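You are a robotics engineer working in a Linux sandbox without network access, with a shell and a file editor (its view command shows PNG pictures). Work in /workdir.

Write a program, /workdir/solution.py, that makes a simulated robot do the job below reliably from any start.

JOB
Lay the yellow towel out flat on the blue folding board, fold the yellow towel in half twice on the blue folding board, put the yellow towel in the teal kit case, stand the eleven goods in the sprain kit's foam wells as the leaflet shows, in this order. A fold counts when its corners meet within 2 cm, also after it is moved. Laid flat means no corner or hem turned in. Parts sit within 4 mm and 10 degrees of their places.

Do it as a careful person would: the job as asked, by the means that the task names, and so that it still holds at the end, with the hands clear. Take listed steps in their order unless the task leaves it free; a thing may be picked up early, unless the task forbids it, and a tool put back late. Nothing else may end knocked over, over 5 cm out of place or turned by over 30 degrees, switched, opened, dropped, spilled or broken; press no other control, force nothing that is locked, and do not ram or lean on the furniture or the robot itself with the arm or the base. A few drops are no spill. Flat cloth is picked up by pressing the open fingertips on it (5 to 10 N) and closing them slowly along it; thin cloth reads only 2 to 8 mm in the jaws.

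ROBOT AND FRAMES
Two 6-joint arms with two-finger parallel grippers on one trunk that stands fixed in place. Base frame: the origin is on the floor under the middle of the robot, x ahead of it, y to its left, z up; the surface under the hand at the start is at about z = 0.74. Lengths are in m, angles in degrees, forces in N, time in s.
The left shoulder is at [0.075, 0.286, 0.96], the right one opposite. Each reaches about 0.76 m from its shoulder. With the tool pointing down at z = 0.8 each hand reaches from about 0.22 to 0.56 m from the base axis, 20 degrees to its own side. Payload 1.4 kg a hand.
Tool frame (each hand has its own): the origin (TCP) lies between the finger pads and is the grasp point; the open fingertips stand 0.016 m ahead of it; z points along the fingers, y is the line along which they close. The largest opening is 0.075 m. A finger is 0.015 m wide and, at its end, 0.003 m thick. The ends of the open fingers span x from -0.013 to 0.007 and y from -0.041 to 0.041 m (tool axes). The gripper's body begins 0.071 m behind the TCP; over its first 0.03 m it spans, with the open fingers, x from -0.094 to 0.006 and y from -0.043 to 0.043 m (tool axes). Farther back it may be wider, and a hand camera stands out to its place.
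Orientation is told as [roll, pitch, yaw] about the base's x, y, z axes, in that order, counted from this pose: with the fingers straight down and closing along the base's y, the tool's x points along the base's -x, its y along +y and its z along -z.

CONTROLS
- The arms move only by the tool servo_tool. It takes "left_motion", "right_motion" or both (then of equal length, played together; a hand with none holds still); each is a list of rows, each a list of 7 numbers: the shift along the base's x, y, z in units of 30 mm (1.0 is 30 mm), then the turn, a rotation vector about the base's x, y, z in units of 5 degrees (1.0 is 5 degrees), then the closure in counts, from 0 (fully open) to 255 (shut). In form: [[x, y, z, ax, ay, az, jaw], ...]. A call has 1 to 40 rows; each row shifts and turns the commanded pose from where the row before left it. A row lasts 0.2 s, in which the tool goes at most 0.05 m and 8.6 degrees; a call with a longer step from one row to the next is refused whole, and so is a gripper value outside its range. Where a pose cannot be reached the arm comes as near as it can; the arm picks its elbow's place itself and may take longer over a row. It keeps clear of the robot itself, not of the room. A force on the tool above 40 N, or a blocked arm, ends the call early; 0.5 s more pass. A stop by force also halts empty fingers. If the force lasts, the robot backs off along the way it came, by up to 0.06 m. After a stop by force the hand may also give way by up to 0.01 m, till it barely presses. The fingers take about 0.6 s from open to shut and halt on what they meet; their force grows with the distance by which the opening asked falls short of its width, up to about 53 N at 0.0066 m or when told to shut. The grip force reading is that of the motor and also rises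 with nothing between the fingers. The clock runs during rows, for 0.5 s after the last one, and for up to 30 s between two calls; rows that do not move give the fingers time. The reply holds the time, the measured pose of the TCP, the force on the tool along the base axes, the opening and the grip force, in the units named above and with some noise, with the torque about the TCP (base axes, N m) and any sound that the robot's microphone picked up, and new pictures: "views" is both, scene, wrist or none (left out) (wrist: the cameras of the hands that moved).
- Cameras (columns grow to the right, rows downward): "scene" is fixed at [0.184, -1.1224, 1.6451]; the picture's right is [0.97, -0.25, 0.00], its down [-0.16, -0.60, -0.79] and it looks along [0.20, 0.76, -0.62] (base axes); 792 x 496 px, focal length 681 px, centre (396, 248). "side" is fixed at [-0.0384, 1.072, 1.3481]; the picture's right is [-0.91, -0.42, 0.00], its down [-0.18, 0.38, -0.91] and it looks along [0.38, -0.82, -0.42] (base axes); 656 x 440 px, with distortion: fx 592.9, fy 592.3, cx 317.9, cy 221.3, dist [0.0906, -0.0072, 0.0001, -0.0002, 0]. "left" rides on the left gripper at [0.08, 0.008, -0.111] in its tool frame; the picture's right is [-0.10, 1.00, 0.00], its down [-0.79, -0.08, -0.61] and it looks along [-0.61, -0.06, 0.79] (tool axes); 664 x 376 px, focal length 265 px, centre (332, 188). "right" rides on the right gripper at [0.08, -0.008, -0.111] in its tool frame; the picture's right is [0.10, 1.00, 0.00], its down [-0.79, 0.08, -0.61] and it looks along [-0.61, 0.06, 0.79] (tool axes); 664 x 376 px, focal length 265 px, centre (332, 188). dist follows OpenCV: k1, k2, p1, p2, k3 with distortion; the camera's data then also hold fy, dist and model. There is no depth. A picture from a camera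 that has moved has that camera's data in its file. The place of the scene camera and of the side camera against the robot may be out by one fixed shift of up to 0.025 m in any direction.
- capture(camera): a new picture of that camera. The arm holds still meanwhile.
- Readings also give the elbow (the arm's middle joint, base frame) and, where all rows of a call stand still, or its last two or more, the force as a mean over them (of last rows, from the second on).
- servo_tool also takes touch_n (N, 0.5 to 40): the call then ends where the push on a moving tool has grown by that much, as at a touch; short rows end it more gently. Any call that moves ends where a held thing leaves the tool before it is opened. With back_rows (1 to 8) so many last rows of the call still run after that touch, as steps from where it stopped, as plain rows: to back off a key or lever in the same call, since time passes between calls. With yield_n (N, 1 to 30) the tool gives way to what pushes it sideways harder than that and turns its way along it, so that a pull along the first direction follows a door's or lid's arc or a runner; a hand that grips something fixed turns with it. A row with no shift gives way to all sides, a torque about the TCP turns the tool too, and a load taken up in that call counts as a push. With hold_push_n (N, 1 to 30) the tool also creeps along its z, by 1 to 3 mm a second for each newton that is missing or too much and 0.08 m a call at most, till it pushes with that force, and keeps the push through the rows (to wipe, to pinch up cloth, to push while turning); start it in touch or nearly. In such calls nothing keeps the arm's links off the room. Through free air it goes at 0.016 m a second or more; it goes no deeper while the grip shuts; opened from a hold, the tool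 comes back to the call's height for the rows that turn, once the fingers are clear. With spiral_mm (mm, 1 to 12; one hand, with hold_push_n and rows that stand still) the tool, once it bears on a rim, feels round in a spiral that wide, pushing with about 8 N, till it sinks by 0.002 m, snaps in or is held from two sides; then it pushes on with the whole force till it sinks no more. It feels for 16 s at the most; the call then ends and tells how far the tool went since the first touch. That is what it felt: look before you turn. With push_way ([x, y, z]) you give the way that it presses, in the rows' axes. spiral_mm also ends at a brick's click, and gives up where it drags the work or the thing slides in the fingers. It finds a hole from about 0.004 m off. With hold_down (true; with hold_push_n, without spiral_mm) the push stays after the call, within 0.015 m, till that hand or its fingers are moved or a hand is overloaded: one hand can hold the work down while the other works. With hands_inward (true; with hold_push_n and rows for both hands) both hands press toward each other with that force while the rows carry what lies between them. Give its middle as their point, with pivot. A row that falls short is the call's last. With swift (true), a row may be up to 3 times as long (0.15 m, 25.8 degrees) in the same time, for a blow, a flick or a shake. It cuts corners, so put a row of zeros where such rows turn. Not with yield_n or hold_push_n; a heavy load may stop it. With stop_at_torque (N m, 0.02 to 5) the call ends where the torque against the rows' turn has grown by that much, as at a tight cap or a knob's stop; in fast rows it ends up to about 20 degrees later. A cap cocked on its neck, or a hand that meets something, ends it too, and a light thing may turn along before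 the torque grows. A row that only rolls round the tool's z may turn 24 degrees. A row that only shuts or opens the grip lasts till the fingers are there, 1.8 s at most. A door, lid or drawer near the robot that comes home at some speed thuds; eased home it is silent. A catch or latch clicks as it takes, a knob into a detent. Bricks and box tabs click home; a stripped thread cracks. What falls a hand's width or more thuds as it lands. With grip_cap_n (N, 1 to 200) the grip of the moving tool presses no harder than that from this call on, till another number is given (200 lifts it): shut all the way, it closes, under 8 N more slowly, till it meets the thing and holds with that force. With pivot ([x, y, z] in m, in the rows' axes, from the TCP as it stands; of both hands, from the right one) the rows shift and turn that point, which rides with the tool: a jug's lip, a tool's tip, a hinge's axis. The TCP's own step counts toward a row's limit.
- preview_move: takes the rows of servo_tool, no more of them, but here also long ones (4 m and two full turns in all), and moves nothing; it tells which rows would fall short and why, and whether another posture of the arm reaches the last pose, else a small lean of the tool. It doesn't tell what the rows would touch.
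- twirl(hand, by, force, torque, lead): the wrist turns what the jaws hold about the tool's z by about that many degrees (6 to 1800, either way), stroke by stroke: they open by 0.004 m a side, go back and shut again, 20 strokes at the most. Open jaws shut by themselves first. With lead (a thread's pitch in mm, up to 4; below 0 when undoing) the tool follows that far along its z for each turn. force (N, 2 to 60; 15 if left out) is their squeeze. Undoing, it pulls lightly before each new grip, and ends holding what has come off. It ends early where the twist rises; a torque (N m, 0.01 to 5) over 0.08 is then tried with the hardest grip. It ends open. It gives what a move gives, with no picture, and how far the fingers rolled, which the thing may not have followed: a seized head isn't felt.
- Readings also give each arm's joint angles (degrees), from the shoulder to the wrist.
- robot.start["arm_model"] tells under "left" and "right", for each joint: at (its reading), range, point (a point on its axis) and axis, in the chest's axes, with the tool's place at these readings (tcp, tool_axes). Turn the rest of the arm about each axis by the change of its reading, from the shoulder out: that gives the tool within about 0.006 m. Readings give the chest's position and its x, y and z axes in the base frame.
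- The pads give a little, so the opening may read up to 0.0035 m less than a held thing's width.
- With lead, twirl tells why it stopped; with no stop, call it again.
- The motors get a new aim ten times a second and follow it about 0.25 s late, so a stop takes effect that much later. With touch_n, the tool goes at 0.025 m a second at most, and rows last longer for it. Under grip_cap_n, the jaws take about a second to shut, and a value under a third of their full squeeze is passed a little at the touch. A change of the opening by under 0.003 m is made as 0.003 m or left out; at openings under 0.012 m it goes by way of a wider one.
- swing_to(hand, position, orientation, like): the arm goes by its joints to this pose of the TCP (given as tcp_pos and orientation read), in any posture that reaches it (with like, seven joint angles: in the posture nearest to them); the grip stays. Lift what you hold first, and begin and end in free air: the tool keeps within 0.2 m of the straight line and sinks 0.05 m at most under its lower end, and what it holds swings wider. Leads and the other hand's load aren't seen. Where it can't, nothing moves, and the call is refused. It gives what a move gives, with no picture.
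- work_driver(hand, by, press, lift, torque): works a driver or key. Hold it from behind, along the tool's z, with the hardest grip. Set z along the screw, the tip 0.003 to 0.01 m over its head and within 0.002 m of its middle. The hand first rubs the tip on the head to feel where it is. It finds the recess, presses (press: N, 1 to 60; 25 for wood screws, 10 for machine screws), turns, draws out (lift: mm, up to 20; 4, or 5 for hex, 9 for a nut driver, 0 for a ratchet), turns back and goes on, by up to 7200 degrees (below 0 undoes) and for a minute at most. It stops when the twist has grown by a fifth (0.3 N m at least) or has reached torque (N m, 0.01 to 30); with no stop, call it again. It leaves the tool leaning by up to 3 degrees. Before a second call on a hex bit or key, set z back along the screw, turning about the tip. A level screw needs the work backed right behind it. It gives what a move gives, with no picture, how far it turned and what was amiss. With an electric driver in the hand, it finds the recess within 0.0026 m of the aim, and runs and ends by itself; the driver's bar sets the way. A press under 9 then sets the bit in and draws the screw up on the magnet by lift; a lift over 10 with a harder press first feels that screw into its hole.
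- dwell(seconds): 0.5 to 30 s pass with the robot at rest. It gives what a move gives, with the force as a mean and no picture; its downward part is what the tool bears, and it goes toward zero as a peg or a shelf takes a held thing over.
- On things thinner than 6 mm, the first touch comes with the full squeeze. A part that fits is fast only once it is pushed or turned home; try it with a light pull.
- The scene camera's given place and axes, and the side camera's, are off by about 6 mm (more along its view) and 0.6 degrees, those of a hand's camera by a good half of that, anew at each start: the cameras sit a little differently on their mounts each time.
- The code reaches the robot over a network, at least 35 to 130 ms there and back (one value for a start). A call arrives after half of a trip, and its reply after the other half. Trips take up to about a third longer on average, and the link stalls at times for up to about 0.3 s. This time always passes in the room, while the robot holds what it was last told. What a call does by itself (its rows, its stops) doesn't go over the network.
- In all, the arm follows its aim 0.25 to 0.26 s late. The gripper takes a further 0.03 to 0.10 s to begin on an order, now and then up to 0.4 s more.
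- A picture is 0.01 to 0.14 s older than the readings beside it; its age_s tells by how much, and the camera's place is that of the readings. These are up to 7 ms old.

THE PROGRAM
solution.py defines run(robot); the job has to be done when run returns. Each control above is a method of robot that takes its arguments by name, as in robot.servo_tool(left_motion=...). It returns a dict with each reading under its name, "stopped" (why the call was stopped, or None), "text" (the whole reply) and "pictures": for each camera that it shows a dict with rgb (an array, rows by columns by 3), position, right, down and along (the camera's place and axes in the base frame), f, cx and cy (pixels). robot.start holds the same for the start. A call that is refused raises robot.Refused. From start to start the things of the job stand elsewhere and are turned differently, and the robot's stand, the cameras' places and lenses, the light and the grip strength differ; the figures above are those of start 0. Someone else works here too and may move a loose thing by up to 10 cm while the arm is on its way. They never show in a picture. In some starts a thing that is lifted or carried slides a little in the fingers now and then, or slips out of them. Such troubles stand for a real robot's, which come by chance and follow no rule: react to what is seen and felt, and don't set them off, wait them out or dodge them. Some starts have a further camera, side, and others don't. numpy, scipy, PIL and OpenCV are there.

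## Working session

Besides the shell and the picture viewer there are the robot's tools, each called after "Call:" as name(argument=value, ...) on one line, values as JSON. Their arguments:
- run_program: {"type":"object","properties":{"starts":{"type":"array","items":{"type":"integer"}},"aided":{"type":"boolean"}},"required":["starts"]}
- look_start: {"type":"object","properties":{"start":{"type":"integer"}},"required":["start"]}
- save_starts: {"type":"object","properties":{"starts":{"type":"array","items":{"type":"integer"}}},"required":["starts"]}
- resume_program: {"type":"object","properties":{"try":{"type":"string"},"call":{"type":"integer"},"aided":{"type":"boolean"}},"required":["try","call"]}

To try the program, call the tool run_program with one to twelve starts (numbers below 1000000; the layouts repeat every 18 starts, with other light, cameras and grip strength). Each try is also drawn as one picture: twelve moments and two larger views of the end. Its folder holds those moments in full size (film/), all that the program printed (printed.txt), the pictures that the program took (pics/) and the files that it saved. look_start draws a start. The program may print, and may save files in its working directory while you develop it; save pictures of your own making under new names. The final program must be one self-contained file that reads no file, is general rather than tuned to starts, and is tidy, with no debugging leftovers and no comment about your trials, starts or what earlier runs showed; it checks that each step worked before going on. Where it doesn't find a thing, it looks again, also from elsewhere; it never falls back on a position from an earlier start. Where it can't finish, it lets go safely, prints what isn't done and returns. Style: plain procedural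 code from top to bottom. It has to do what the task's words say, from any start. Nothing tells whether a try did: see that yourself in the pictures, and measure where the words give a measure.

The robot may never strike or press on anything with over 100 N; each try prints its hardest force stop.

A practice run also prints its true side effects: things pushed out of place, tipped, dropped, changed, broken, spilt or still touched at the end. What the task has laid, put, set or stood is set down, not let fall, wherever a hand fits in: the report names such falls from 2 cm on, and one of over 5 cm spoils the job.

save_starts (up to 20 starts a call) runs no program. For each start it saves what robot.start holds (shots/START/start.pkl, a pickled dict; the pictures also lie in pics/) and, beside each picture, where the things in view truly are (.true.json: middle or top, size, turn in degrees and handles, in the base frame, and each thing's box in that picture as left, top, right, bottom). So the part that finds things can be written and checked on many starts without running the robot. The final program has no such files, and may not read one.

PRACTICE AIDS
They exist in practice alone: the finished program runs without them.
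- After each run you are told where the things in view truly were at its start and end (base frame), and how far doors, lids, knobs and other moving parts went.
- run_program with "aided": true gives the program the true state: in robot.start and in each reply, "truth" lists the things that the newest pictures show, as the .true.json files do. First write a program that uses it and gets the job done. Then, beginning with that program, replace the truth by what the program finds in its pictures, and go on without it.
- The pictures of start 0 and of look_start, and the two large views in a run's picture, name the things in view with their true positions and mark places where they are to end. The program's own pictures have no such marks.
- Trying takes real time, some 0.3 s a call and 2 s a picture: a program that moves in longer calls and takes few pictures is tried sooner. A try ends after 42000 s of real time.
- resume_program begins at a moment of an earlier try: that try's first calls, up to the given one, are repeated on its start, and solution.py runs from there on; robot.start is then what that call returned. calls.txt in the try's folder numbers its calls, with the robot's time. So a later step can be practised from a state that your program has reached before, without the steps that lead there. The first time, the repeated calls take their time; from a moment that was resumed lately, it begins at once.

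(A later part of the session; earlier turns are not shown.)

```bash
cd /workdir && sed -n 130,172p src/b_sight.py; cat src/f_goods_sight.py
```

```text
FINGER_EDGES = np.array([[(-0.023, 0.0002, -0.008), (-0.010, 0.0002, 0.010)],
                         [(0.0058, 0.0008, 0.0156), (0.0058, 0.0022, 0.0156)],
                         [(0.006, 0.0036, 0.013), (0.006, 0.0068, -0.006)]])


def joint_errors(part, q, play):
    droop = part[DROOP] * np.cos(q[..., 1:4].sum(-1, keepdims=True)) * np.eye(6)[3]
    return part[OFFSET] + part[BACKLASH] * play + droop


def real_pose(hand, part, q, play, slack):
    tcp, axes = forward(hand, q + joint_errors(part, q, play) + slack)
    return tcp + part[SHIFT], axes


def camera_mount(hand, x):
    part = x[PART[hand]]
    return S.mount[hand][0] + part[MOUNT_SHIFT], turn_of(part[MOUNT_TURN]) @ S.mount[hand][1]


def camera_pose(view, x, slack):
    part = x[PART[view.camera]]
    if view.camera not in HANDS:
        place, axes = S.mount[view.camera]
        return place + part[3:], turn_of(part[:3]) @ axes
    tcp, axes = real_pose(view.camera, part, view.q, view.play, slack[:6])
    place, turn = camera_mount(view.camera, x)
    return tcp + axes @ place + slack[6:], axes @ turn


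def given_pose(picture):
    axes = Rotation.from_matrix(np.c_[picture["right"], picture["down"], picture["along"]]).as_matrix()
    return np.array(picture["position"]), axes


def rectangle_edges(middle, half, count, extent):
    """Points and outward normals along a rectangle's sides."""
    along = np.linspace(-extent, extent, count)[:, None]
    normals = np.array([[1, 0], [-1, 0], [0, 1], [0, -1]])
    points = [middle + (normal + along * normal[::-1]) * half for normal in normals]
    return np.vstack(points), np.repeat(normals, count, 0)




# -------------------------------------------------------------------------------------- seeing the goods
# A good has a kind, a foot (the middle of its underside) and axes, of which z runs from its foot to its top.
# Its pose is found by moving a coloured model of it until that covers the most pixels of the same colours.

# Each kind's profile from the middle of its foot to that of its top: share of its width, height, colour so far.
PROFILES = {
    "bandage": [(0.89, 0, "beige"), (0.99, 0.003, "beige"), (0.98, 0.0153, "beige"), (0.98, 0.0342, "navy"),
                (0.98, 0.048, "beige"), (0.88, 0.05, "beige"), (0, 0.05, "beige")],
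    "jar": [(0.93, 0, "green"), (0.99, 0.002, "green"), (0.97, 0.0395, "green"), (0, 0.041, "green")],
    "can": [(1.01, 0.0035, "white"), (1.01, 0.0638, "blue"), (0.9, 0.087, "white"), (0, 0.09, "white")],
    "roll": [(0.65, 0, "brown"), (1, 0, "white"), (1, 0.024, "grey"), (0.65, 0.025, "white"), (0, 0.025, "brown")],
    "box": [(0.98, 0, "red"), (0.97, 0.0548, "red"), (0, 0.055, "red")],
    "vial": [(0.9, 0, "pink"), (1.02, 0.012, "pink"), (1, 0.034, "pink"), (0.85, 0.0415, "pink"),
             (0.64, 0.051, "white"), (0, 0.052, "white")],
}
TOWEL_TOP = 0.775
MAIN_COLOUR = {"bandage": "beige", "jar": "green", "can": "blue", "roll": "brown", "box": "red", "vial": "pink"}

# Each colour's ranges of warmth, coolness and light, the mix of red, green and blue that measures it, and its weight.
COLOURS = {
    "beige": ((0.08, 0.26), (-0.22, -0.06), (0.12, 1.1), (1, 0, -1), 1),
    "navy": ((-0.7, 0.05), (0.22, 0.9), (0.0, 0.4), (-1, 0, 1), 0.7),
    "green": ((-2, -0.07), (-1.2, -0.03), (0.08, 1.1), (-0.5, 1, -0.5), 1),
    "blue": ((-2, -0.3), (0.38, 1.5), (0.08, 0.8), (0, -1, 1), 1),
    "brown": ((0.1, 0.6), (-0.9, -0.18), (0.0, 0.6), (1, 0, -0.9), 1),
    "red": ((0.45, 2), (-0.6, 0.06), (0.05, 0.9), (1, -1, 0), 1),
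    "pink": ((0.2, 0.85), (0.08, 0.5), (0.1, 1.1), (1, -1, 0), 1),
    "white": ((-0.08, 0.04), (0.03, 0.11), (0.25, 2), None, 0.3),
    "grey": ((-0.15, 0.06), (-0.05, 0.115), (0.15, 0.76), None, 0.3),
}


def half_size(kind):
    radius, height = GOODS[kind]
    return np.r_[BOX_HALF if kind == "box" else (radius, radius), height / 2]


def girth(kind, angles):
    """Points round a good's cross-section."""
    around = direction(angles)
    return around / (np.abs(around).max(-1, keepdims=True) if kind == "box" else 1) * half_size(kind)[:2]


def outline_points(kind):
    """Points round a good's foot and top, in its axes."""
    return np.vstack([at_height(girth(kind, np.arange(16) * np.pi / 8), z) for z in (0.0, GOODS[kind][1])])


def middle_of(good):
    return good.foot + good.axes[:, 2] * GOODS[good.kind][1] / 2


@cache
def surface(kind, step):
    """For each part of a good its colour, points all over it, and the outward area that each point stands for."""
    parts, start = [], np.zeros(2)
    for *end, colour in PROFILES[kind]:
        size = half_size(kind)[:2].mean()
        count = int(np.pi * (start[0] + end[0]) * size * norm((end - start) * [size, 1]) / step ** 2) + 8
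        along, angles = (np.arange(count)[:, None] + 0.5) / count, np.arange(count) * 2.39996
        points, beside, ahead = (at_height(spot[:, :1] * girth(kind, angles + turn), spot[:, 1])
                                 for shift, turn in ((0, 0), (0, 1e-4), (1e-4, 0))
                                 for spot in [start + (along + shift) * (end - start)])
        areas = np.cross(beside - points, ahead - points) * 2e8 * np.pi / count
        parts.append((colour, points, areas * COLOURS[colour][4]))
        start = np.array(end)
    return parts


def pixels_in(view, colour):
    ranges = zip((view.warm, view.cool, view.light), COLOURS[colour])
    return np.all([(values > low) & (values < high) for values, (low, high) in ranges], 0)


def hulls_of(mask):
    filled = mask.astype(np.uint8)
    for outline in cv2.findContours(filled, cv2.RETR_EXTERNAL, cv2.CHAIN_APPROX_SIMPLE)[0]:
        cv2.fillConvexPoly(filled, cv2.convexHull(outline), 1)
    return filled > 0


def likeness(view, colour):
    """From 1 where a picture shows a colour to -1 where it does not, passing 0 halfway across each edge."""
    if colour not in view.likeness:
        own, mix = pixels_in(view, colour), COLOURS[colour][3]
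        if colour == "brown":
            own = hulls_of(own | grow(own, 8) & (view.light < 0.45) & (view.cool < -0.01) & (view.warm > -0.02))
        like = 2.0 * own - 1
        if mix:
            amount = view.shade @ np.float32(mix)
            peak = cv2.dilate(amount * own, np.ones((7, 7)))
            like = np.where(own & grow(own, -2), 1, np.clip(4 * amount / np.maximum(peak, 1e-6) - 2, -1, 1))
            like[(peak <= 0) | (amount > 1.3 * peak)] = -1
        like, haze = (cv2.GaussianBlur(like.astype(np.float32), (0, 0), blur) for blur in (0.8, 3))
        view.likeness[colour] = np.dstack([like, np.ones_like(like), like - haze])
    return view.likeness[colour]


def covered_by(view, goods, margin):
    return grow(np.any([np.zeros(view.hidden.shape)] + [silhouette(view, good) for good in goods], 0), margin)


def evidence(view, good):
    """What a picture tells about each of a good's colours, leaving out what other goods hide or mimic."""
    distance = norm(middle_of(good) - view.pose[0])
    others = [other for other in S.goods if other is not good
              and (other.kind == good.kind or norm(middle_of(other) - view.pose[0]) < distance)]
    free = ~covered_by(view, others, 2) & (view.hidden == 0)
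    free[[0, -1]] = free[:, [0, -1]] = False
    return {colour: likeness(view, colour) * free[..., None] for *_, colour in PROFILES[good.kind]}


def coverage(good, feet, axes, view, maps, step):
    """For many poses: the pixels that agree less those that don't, those seen, the edges that agree, all pixels."""
    totals = np.zeros((len(feet), 4))
    sunk = FOAM_Z if outside_box(to_frame(S.x[CASE], good.foot), CASE_HALF) < 0 else 0
    cameras, alongs = ((view.pose[0] - feet)[:, None] @ axes)[:, 0], view.pose[1][:, 2] @ axes
    for colour, points, areas in surface(good.kind, step):
        facing = np.maximum(cameras @ areas.T - (points * areas).sum(1), 0)
        points, facing = points[facing.any(0)], facing[:, facing.any(0)]
        spots = feet[:, None] + points @ axes.transpose(0, 2, 1)
        depths = np.maximum(alongs @ points.T - (cameras * alongs).sum(1, keepdims=True), 0.03)
        pixels = facing * view.f ** 2 / depths ** 3 * np.clip((spots[..., 2] - sunk) / 0.002 + 0.5, 0, 1)
        totals += np.c_[(pixels[:, None] @ sample(maps[colour], project(view, spots)))[:, 0], pixels.sum(1)]
    return totals


def share_seen(good, view):
    totals = coverage(good, good.foot[None], good.axes[None], view, evidence(view, good), 0.004)[0]
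    return totals[1] / (totals[3] + 1e-6)


def fit_good(good, views, shifts, turns=(), pivot=None):
    """Where pictures show a good, given some likely shifts and turns about a pivot, and how well it matches there."""
    freedoms = np.array([np.r_[shift, 0, 0, 0] for shift in shifts] + [np.r_[0, 0, 0, turn] for turn in turns])
    maps, pivot = [evidence(view, good) for view in views], middle_of(good) if pivot is None else pivot
    mean, root, chance = np.zeros(len(freedoms)), np.eye(len(freedoms)), np.random.default_rng(0)
    step = 0.0012 * 1.5 ** int(np.log(max(min(norm(good.foot - view.pose[0]) for view in views) / 0.15, 1)) / 0.4)

    def judge(amounts, step):
        moves = amounts @ freedoms
        turn = Rotation.from_rotvec(moves[:, 3:]).as_matrix()
        feet, axes = pivot + moves[:, :3] + turn @ (good.foot - pivot), turn @ good.axes
        return feet, axes, np.array([coverage(good, feet, axes, *each, step) for each in zip(views, maps)])

    for rounds in range(12):
        steps = chance.normal(size=(8 * len(mean) + 8, len(mean))) @ root
        trials = mean + np.vstack([steps, -steps])
        totals = judge(trials, step * (2 if rounds < 6 else 1))[2]
        scores = totals @ ([1, 0, 0.5, 0] if rounds < 3 else [0.1, 0, 2, 0])
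        scores = (scores / (0.2 * np.sqrt(totals[..., 3].mean(1, keepdims=True)) + 1)).sum(0)
        best = trials[np.argsort(2.5 * np.log1p(trials ** 2 / 4).sum(1) - scores)[:len(trials) // 5]]
        root = np.linalg.cholesky(0.25 * root.T @ root + 0.75 * (best - mean).T @ (best - mean) / len(best)).T
        mean = best.mean(0)
    feet, axes, totals = judge(mean[None], step)
    shares = totals[:, 0] / (totals[:, 0, 3:] + 1e-6)
    return SimpleNamespace(kind=good.kind, foot=feet[0], axes=axes[0], shown=shares[:, 1].max(),
                           match=shares[:, 0].sum() / (shares[:, 1].sum() + 0.05))


def ground_under(points):
    """The height of the table, the board, the case or the towel in it."""
    local = to_frame(S.x[CASE], points)
    outside = outside_box(local, CASE_HALF)
    ground = np.where(outside_box(to_frame(S.x[BOARD], points), BOARD_HALF) < 0.003, BOARD_Z, TABLE_Z)
    ground = np.where(outside < 0.003, np.where(outside > -0.007, RIM_Z, FOAM_Z), ground)
    return np.where(outside_box(local - BAY_MIDDLE, BAY_HALF) < -0.015, TOWEL_TOP, ground)


def resting(kind, xy, heading, lying):
    """A good that stands at a spot, or lies there with its top toward a heading."""
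    axes, half = rot_z(heading), half_size(kind)
    if lying:
        axes = axes @ rot_y(np.pi / 2) @ rot_z(np.pi / 2)
    middle = at_height(xy, ground_under(xy) + half[1 if lying else 2])
    return SimpleNamespace(kind=kind, foot=middle - half[2] * axes[:, 2], axes=axes)


def stands(good):
    return good.axes[2, 2] > np.cos(8 * DEG)


def fit_resting(good, view, spread, turn):
    """Where a picture shows a good that keeps its posture on level ground."""
    turns = [turn * UP] * (good.kind == "box" or not stands(good))
    seen = fit_good(good, [view], np.diag([spread, spread, 0.0007]), turns)
    seen.foot[2], seen.distance = good.foot[2], norm(middle_of(seen) - view.pose[0])
    return seen


def stands_out(good, view):
    """Whether a good shows against the table, the board or the case, unlike a picture or a thing in the room."""
    body = silhouette(view, good)
    around = grow(body, 7) & ~grow(body, 3) & ~covered_by(view, S.goods, 2) & (view.hidden == 0)
    table = (np.abs(view.warm) < 0.05) & (np.abs(view.cool + 0.01) < 0.04) & (view.light > 0.45)
    return (pixels_in(view, MAIN_COLOUR[good.kind])[around].sum() < 0.3 * around.sum()
            and (ground_under(middle_of(good)) > TABLE_Z or table[around].sum() > 0.35 * around.sum()))


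def good_in_patch(view, kind, uv, may_lie):
    """The standing or lying good that best explains a patch of its main colour, if there is one."""
    radius, height = GOODS[kind]
    level = height if kind == "roll" else 0.4 * height
    xy = on_level(view, uv.mean(0), TABLE_Z + level)[:2]
    xy = on_level(view, uv.mean(0), ground_under(xy) + level)[:2]
    distance = norm(at_height(xy, TABLE_Z + level) - view.pose[0])
    area = len(uv) * (distance / view.f) ** 2 / (2 * radius * (0.008 if kind == "roll" else height))
    if distance > 0.65 or not 0.05 < area < 8 or outside_box(xy - [0.48, -0.05], [0.4, 0.65]) > 0:
        return None
    best = max((fit_resting(resting(kind, xy, heading, False), view, 0.007, 0.5)
                for heading in np.arange(3 if kind == "box" else 1) * np.pi / 3), key=lambda seen: seen.match)
    if may_lie and best.match < 0.68:
        spots = on_level(view, uv, ground_under(xy) + radius)[:, :2]
        way = heading_of(np.linalg.eigh(np.cov(spots.T))[1][:, 1])
        for turn in np.arange(4) * np.pi / 2 if height < 3 * radius else (0, np.pi):
            seen = fit_resting(resting(kind, spots.mean(0), way + turn, True), view, 0.007, 0.3)
            if seen.match > best.match + 0.08 * stands(best):
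                best = seen
    return best if best.match > 0.35 and best.shown > 0.6 and stands_out(best, view) else None


def forget(good):
    S.goods = [other for other in S.goods if other is not good]


def see_goods(view, fallen=()):
    """Bring the loose goods up to date with a picture: move those it shows, drop those it lacks, add new ones."""
    for good in sorted(S.goods, key=lambda good: norm(good.foot - view.pose[0])):
        distance = norm(middle_of(good) - view.pose[0])
        if good.well is None and distance < max(1.5 * good.distance, 0.3) and share_seen(good, view) > 0.5:
            seen = fit_resting(good, view, 0.005 + 0.01 * distance, 0.15)
            if seen.match < 0.3 and seen.shown > 0.5:
                forget(good)
            elif seen.match > 0.3 and distance < max(good.distance, 0.2):
                vars(good).update(vars(seen))
    for kind, colour in MAIN_COLOUR.items():
        own = pixels_in(view, colour) & (view.hidden == 0) & ~covered_by(view, S.goods, 5)
        patches, count = ndimage.label(grow(grow(grow(own, -1), 5 if kind == "bandage" else 3), -1))
        for label in np.flatnonzero(np.bincount(patches.ravel())[1:] > 12) + 1:
            seen = good_in_patch(view, kind, pixels_of(patches == label), kind in fallen)
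            twins = [good for good in S.goods if seen and norm(middle_of(good) - middle_of(seen)) < 0.018 + 0.02 * seen.distance]
            if seen and not twins:
                S.goods.append(SimpleNamespace(well=None, **vars(seen)))
```

```bash
cd /workdir && cat src/g_goods.py gooddev.py; cat solution.py
```

```text
# --------------------------------------------------------------------------------------- planning a grip
# A good has a kind, a foot (the middle of its underside) and axes, of which z runs from its foot to its top.
# A hold is the tool's pose in these axes.

PAD = np.array([0.001, 0.0, 0.010])
GRIP_DEPTH = {"bandage": 0.016, "jar": 0.013, "can": 0.022, "roll": 0.004, "box": 0.017, "vial": 0.015}
HEADINGS, TILTS = np.arange(0, 360, 7.5) * DEG, np.arange(-40, 71, 2.5) * DEG


def distance_to(good, points):
    half = half_size(good.kind)
    local = (points - good.foot) @ good.axes - half * UP
    if good.kind == "box":
        return outside_box(local, half)
    return outside_box(stack(norm(local[..., :2]), local[..., 2]), half[1:])


def finger_points(width):
    """Points all over the two fingers, in the tool's axes."""
    rings = FINGER.reshape(4, 4, 3)[:, [0, 1, 3, 2]]
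    levels = np.array([0, 0.25, 0.5, 0.75, 1, 1.33, 1.67, 2, 2.5, 3])
    rings = np.stack([ndimage.map_coordinates(rings[:, i, j], [levels], order=1) for i in range(4) for j in range(3)], 1)
    rings = rings.reshape(-1, 4, 3)
    between = [rings[:, 1] + share * (rings[:, 2] - rings[:, 1]) for share in (0.25, 0.5, 0.75)]
    points = np.vstack([*rings[:, :3].transpose(1, 0, 2), *between]) + [0, width / 2, 0]
    return np.vstack([points, points * [1, -1, 1]])


def body_points(hand):
    """Points on the underside of a hand's body and round its camera, in the tool's axes."""
    palm = stack(*combinations(np.linspace(-0.094, 0.006, 6), np.linspace(-0.045, 0.045, 6), [-0.06]))
    back = stack(*combinations([0.006], np.linspace(-0.045, 0.045, 6), [-0.08, -0.1, -0.13, -0.16]))
    camera = S.mount[hand][0] + stack(*combinations(*[(-0.012, 0.012)] * 3))
    return np.vstack([palm, back, camera, S.mount[hand][0] - np.outer([0.03, 0.05], [1, 0, 0])])


def clearance(points, but=None):
    """The least distance from each set of points to the goods but one, and that to the ground and the leaflet."""
    near = [good for good in S.goods if good is not but and norm(points[..., :2] - good.foot[:2]).min() < 0.12]
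    goods = np.min([np.full(points.shape[:-2], 0.05)] + [distance_to(good, points).min(-1) for good in near], 0)
    ahead = S.farthest + 0.35 * (points[..., 2] - TABLE_Z) - points[..., 0]
    return goods, np.minimum(points[..., 2] - ground_under(points), ahead).min(-1)


def holds_on(kind, depth):
    """The tool's poses in a good's axes for each tilt and each heading that its shape allows."""
    headings = np.arange(4) * np.pi / 2 if kind == "box" else HEADINGS
    axes = attitude(headings, TILTS[:, None])
    return (GOODS[kind][1] - depth) * UP - axes @ PAD, axes


def width_of(kind, axes):
    """How wide a good is between the fingers."""
    return 2 * np.abs(axes[..., :2, 1]) @ BOX_HALF if kind == "box" else np.full(axes.shape[:-2], 2 * GOODS[kind][0])


def pose_at(place, hold):
    return place.foot + turned(place.axes, hold[0]), place.axes @ hold[1]


def hold_costs(good, place, holds, gap, wanted):
    """What it costs to have each of the holds on a good at a place, with the fingers `gap` from its sides."""
    places, axes = pose_at(place, holds)
    q = joints_for("right", (places, axes))
    above = joints_for("right", (places + 0.09 * UP, axes))
    cost = 2 * np.maximum(strain_of("right", q), 0.5 * strain_of("right", above))
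    cost[(np.minimum(body_gap("right", q), body_gap("right", above)) < 0) | (np.abs(axes[..., 2, 1]) > 0.1)] = np.inf
    widths = width_of(good.kind, holds[1])
    for width in np.unique(widths.round(3)):
        pick = np.isfinite(cost) & (widths.round(3) == width)
        for points, air in ((finger_points(width + 2 * gap), 0.0), (body_points("right"), 0.006)):
            if pick.any():
                beside, under = clearance(places[pick, None] + points @ axes[pick].transpose(0, 2, 1), good)
                beside, under = beside - air, under - air
                extra = 3 * np.maximum(1 - beside / wanted, 0) ** 2 + np.clip(1 - under / (air + 0.001), 0, 1) ** 2
                cost[pick] += np.where((beside > 0) & (under > -0.005 * (air == 0)), extra, np.inf)
    return cost


def well_place(index):
    return SimpleNamespace(foot=at_height(from_frame(S.x[CASE], WELLS[index][1]), FLOOR_Z), axes=rot_z(S.x[CASE][2]))


def plan_move(good, places):
    """The cheapest way to move a good to one of some places: its cost, the place and the holds at both ends."""
    best = SimpleNamespace(cost=np.inf)
    for depth, extra in ((GRIP_DEPTH[good.kind], 0), (0.4 * GRIP_DEPTH[good.kind], 1.5)):
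        if best.cost < extra:
            break
        holds = holds_on(good.kind, depth)
        taking = hold_costs(good, good, holds, 0.006, 0.008) + extra + ((TILTS[:, None] - 20 * DEG) / (40 * DEG)) ** 2
        for place in places:
            setting = hold_costs(good, place, holds, 0.002, 0.004)
            turns = np.arange(setting.shape[1])
            pairs = taking[:, :, None] + setting[:, None] + 0.002 * np.abs(wrap(turns - turns[:, None], len(turns)))
            if good.kind == "box":
                pairs[:, (turns - turns[:, None]) % 2 == 1] = np.inf
            tilt, first, second = np.unravel_index(pairs.argmin(), pairs.shape)
            if pairs.min() < best.cost:
                take, leave = ((holds[0][tilt, i], holds[1][tilt, i]) for i in (first, second))
                best = SimpleNamespace(cost=pairs.min(), good=good, place=place, take=take, leave=leave)
    return best


# ------------------------------------------------------------------------------------- handling the goods

def drive(path, widths=None, **options):
    """Take the right hand along a path of joint angles, going on where it only lags behind."""
    widths = np.broadcast_to(S.jaw["right"] if widths is None else widths, len(path))
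    for _ in range(3):
        if follow({"right": path}, {"right": widths}, **options):
            return True
        if "blocked" not in (S.reply["stopped"] or ""):
            break
        reached = norm(np.array(path) - S.q["right"]).argmin()
        path, widths = path[reached:], widths[reached:]
    return False


def cross_over(pose, width, good=None, hold=None):
    """Take the right hand to a pose: straight up, over all that stands in the way, and straight down."""
    now = tool_pose("right")
    points = [finger_points(max(width, opening("right"))), body_points("right")]
    points = np.vstack(points + ([(outline_points(good.kind) - hold[0]) @ hold[1]] if good else []))
    for height in np.arange(0, 0.25, 0.012) + min(now[0][2], pose[0][2]):
        ends = [(at_height(place, max(place[2], height)), axes) for place, axes in (now, pose)]
        first, last = (joints_for("right", end) for end in ends)
        across = first + (last - first) * shares_of(way_between("right", *ends), 0.035, False)[:, None]
        fine = np.linspace(first, last, 3 * len(across) + 1)
        places, axes = real_pose("right", S.x[PART["right"]], fine, S.play["right"], S.slack["right"])
        gaps = np.minimum(*clearance(places[:, None] + points @ axes.transpose(0, 2, 1), good))
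        if gaps.min() > 0.015 and body_gap("right", fine).min() > min(body_gap("right", fine[[0, -1]]).min(), 0.01) - 1e-3:
            break
    rise = paths_through({"right": [ends[0]]}, 0.025)["right"]
    sink = [joints_for("right", blend(ends[1], pose, share)) for share in shares_of(way_between("right", ends[1], pose), 0.025, True)]
    path = rise + list(across) + sink
    return drive(path, np.where(np.arange(len(path)) < len(rise), S.jaw["right"], width))
def true_goods(T):
    G=[]
    for t in T:
        k=t['name'].split()[-1]
        if k in GOODS:
            G.append(SimpleNamespace(kind=k,foot=np.array(t['centre'])-GOODS[k][1]/2*UP,axes=rot_z((t['yaw']+90)*DEG),tilt=t['tilt']))
    return G
import re
def T_case(): return [t for t in S.robot.truth if t['name']=='teal kit case' and 'centre' in t]
def mine(p): return at_height(from_frame(np.r_[S.x[CASE][:2],S.x[BOARD][2]],np.array(p[:2])-DEVG.case),p[2])
DEVG=SimpleNamespace(n=0)
def rec(view,tag,**k):
    DEVG.n+=1
    if T_case(): DEVG.case=np.array(T_case()[0]['centre'][:2])
    pickle.dump(dict(view=slim(view),tag=tag,T=S.robot.truth,x=S.x,goods=S.goods,tool=tool_pose('right'),width=opening('right'),filled=S.filled,case_seen=view.case_seen,**k),open('g%03d.pkl'%DEVG.n,'wb'));return view
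def true_of(good):
    c=good.foot+good.axes[:,2]*GOODS[good.kind][1]/2
    T=[t for t in S.robot.truth if t['name'].endswith(good.kind) and norm(mine(t['centre'])-c)<.03]
    return min(T,key=lambda t:norm(mine(t['centre'])-c)) if T else None
def carried(good,hold):
    p,a=tool_pose('right');good.axes=a@hold[1].T;good.foot=p-good.axes@hold[0]
def mm(v): return str((np.asarray(v)*1000).round(1).tolist()).replace(', ',',')
def probe():
    out=[]
    for hd in(0,45,90,-45,-90):
        for tl in(-40,-20,0,20):
            for z in(.76,.78,.83,.88):
                for jaw in((0,255) if hd==0 else (0,)):
                    a=S.aim['right'];ax=attitude(hd*DEG,tl*DEG);x0=.34 if tl<=0 else .4
                    rows=[[*(np.array([x0,-.27,z])-a[0])/.03,*vector_of(ax@a[1].T)/(5*DEG),jaw]]+[[-.2 if tl<=0 else -.25,0,0,0,0,0,jaw]]*32
                    try: r=S.robot.preview_move(right_motion=rows)['text']
                    except Exception as e: r='REF'+str(e)
                    out.append((hd,tl,z,jaw,r))
    pickle.dump(out,open('probe.pkl','wb'))
def experiment(s):
    import dev
    rng=np.random.default_rng(s);T=dev.truth(s%18);DEVG.case=np.array([t for t in T if t['name']=='teal kit case' and 'centre' in t][0]['centre'][:2])
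    park('left');rec(find_case('right'),'case')
    for c in((.3,-.36),(.52,-.4),(.62,-.2)): rec(look_at('right',at_height(patch(c,.13),TABLE_Z+.03),.92,[]),'survey')
    rec(look('scene'),'scene')
    if s==3: probe()
    S.goods=true_goods(T)
    for g in S.goods: g.foot=mine(g.foot);g.axes=rot_z(S.x[BOARD][2])@g.axes
    cap=(10,15,22,35)[EXP.index(s)//3];method=('spiral','lean','plain')[EXP.index(s)%3];P('start',s,method,'cap',cap)
    for i,(kind,_) in enumerate(WELLS):
        if time.time()-S.robot.t0>35*60: break
        plans=[]
        for g in S.goods:
            if g.kind==kind and not hasattr(g,'well'):
                S.farthest=max(S.x[BOARD][0]+BOARD_HALF[0]+.02,g.foot[0]+.03);plans.append(plan_move(g,[well_place(i)]))
        plan=min(plans,key=lambda p:p.cost)
        if plan.cost>99: P(kind,'no plan');continue
        g=plan.good;g.well=i;S.farthest=max(S.x[BOARD][0]+BOARD_HALF[0]+.02,g.foot[0]+.03);w=float(width_of(kind,plan.take[1]));R,H=GOODS[kind]
        L=['%s t%d c%d'%(kind[:3],np.arccos(-plan.take[1][2,2])/DEG,S.robot.n)]
        pose=pose_at(g,plan.take);up=H-(plan.take[0]+plan.take[1]@PAD)[2]+.02
        ok=cross_over(shifted(pose,up*UP),w+.012);rec(look('right'),'above',kind=kind,target=g)
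        t=true_of(g)
        if t: g.foot=at_height(mine(t['centre']),TABLE_Z)
        pose=pose_at(g,plan.take);glide({'right':[shifted(pose,(up-.01)*UP),pose]},.012);L.append('at'+mm(tool_pose('right')[0]-pose[0]))
        work_jaws({'right':[0,0]},grip_cap_n=cap,free=False);L.append('w%.1f f%d'%(opening('right')*1000,S.reply['right_finger_force']))
        p,a=tool_pose('right');hold=(g.axes.T@(p-g.foot),g.axes.T@a);hold=(hold[0]-plan.take[1][:,1]*((hold[0]-plan.take[0])@plan.take[1][:,1]),hold[1])
        turn=plan.leave[1]@plan.take[1].T;hold=(turn@hold[0],turn@hold[1])
        def at(off,z,lean=np.eye(3)):
            wp=well_place(i);return pose_at(SimpleNamespace(foot=at_height(wp.foot[:2]+off,z),axes=lean@wp.axes),hold)
        ok=cross_over(at(0,FOAM_Z+.012),0,g,hold)
        if not ok: L.append('STOP %s %s'%(S.reply['stopped'],re.findall(r'out of reach[^\n]*',S.reply['text'])[:1]))
        carried(g,hold)
        if opening('right')<.004:
            P(*L,'LOST');S.goods.remove(g);rec(look('right'),'lost');rec(look('scene'),'lost');work_jaws({'right':[.04]*2});continue
        done=False
        for attempt in range(3):
            carried(g,hold);v=rec(look('right'),'well',kind=kind,target=g,well=i,hold=hold);carried(g,hold);t=true_of(g)
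            if t is None: L.append('unseen');break
            e=mine(t['centre'])-g.foot-g.axes[:,2]*H/2;L.append('|loc%d%d hand%s tl%d'%(v.located,v.case_seen,mm(e),t['tilt']));hold=(hold[0]-g.axes.T@e,hold[1])
            if attempt==0 and s%2: rec(look('scene'),'wellscene',kind=kind,target=g,well=i,hold=hold)
            off=(0 if attempt else (.0,.002,.003,.0015)[(i+s)%4] if method!='plain' else (0,.001)[i%2])*direction(rng.uniform(0,7))
            def where(): carried(g,hold);return g.foot-at_height(well_place(i).foot,FOAM_Z)
            if method=='lean' and attempt==0:
                h=heading_now('right');d=direction(h-np.pi/2);al=(12 if R>.012 else 16)*DEG;ln=lambda f:turn_of(np.cross(UP,at_height(d,0.))*al*f)
                Re=w/2
                glide({'right':[at(off-.003*d,FOAM_Z+.012,ln(1)),at(off-.003*d,FOAM_Z+Re*al+.002,ln(1))]},.012);L.append('off'+mm(off)+'pre'+mm(where()+at_height(.003*d,0.)))
                glide({'right':[at(off-.003*d,FOAM_Z-.002,ln(1)),at(off+.002*d,FOAM_Z-.005,ln(1)),at(off+.003*d,FOAM_Z-.008,ln(.3)),at(off+.001*d,FLOOR_Z,ln(0))]},.005,free=False)
            else:
                glide({'right':[at(off,FOAM_Z+.003)]},.005);L.append('off'+mm(off)+'pre'+mm(where()))
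                glide({'right':[at(off,FOAM_Z-.007)]},.004,free=False)
                if method=='spiral' and attempt==0 and where()[2]>-.004:
                    L.append('rim'+mm(where()));t0=S.reply['clock'];work_jaws({'right':[0]*4},hold_push_n=8,push_way=[0,0,-1],spiral_mm=(6,10)[i%2],free=False)
                    L.append('%.0fs %s'%(S.reply['clock']-t0,S.reply['stopped']));open('spiral.txt','a').write(S.reply['text']+'\n\n')
            L.append('end'+mm(where())+(' F%s'%S.reply['right_force']).replace(', ',','))
            if where()[2]<-.0045:
                if where()[2]>-.011: glide({'right':[shifted(tool_pose('right'),(FLOOR_Z+.001-g.foot[2])*UP)]},.004,free=False);L.append('z%.1f'%(where()[2]*1000))
                done=True;break
            rec(look('right'),'rim',kind=kind,target=g,well=i,hold=hold)
            if attempt<2: drive(paths_through({'right':[shifted(tool_pose('right'),.006*UP),at(0,FOAM_Z+.012)]},.006)['right'],free=False)
        work_jaws({'right':[w+.005]*3},free=False);wp=well_place(i);g.foot,g.axes=wp.foot,wp.axes;S.filled.add(i)
        drive(paths_through({'right':[shifted(tool_pose('right'),(up+.02)*UP)]},.012)['right']);rec(look('right'),'after',kind=kind,target=g,well=i);t=true_of(g)
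        P(*L,'=>',done,t and (mm(mine(t['centre'])-wp.foot-H/2*UP),t['tilt']),'case',mm(DEVG.case),'t%d r%d'%(S.reply['clock'],(time.time()-S.robot.t0)/60))
    rec(look_at('right',at_height(from_frame(S.x[CASE],patch((.1,0),(.06,.11))),FOAM_Z),.9,[]),'final');park('right')
EXP=[0,1,2,3,4,6,7,9,10,14,16,17]
import sys,os;sys.path.insert(0,'/workdir')
for f in ('lib','devlib','towdev','gooddev'): exec(open('/workdir/%s.py'%f).read())
def run(robot):
    robot=Rec(robot);set_up(robot);begin_calibration(robot.start['pictures'])
    try: experiment(start_no())
    except Exception: P(traceback.format_exc()[-700:])
```

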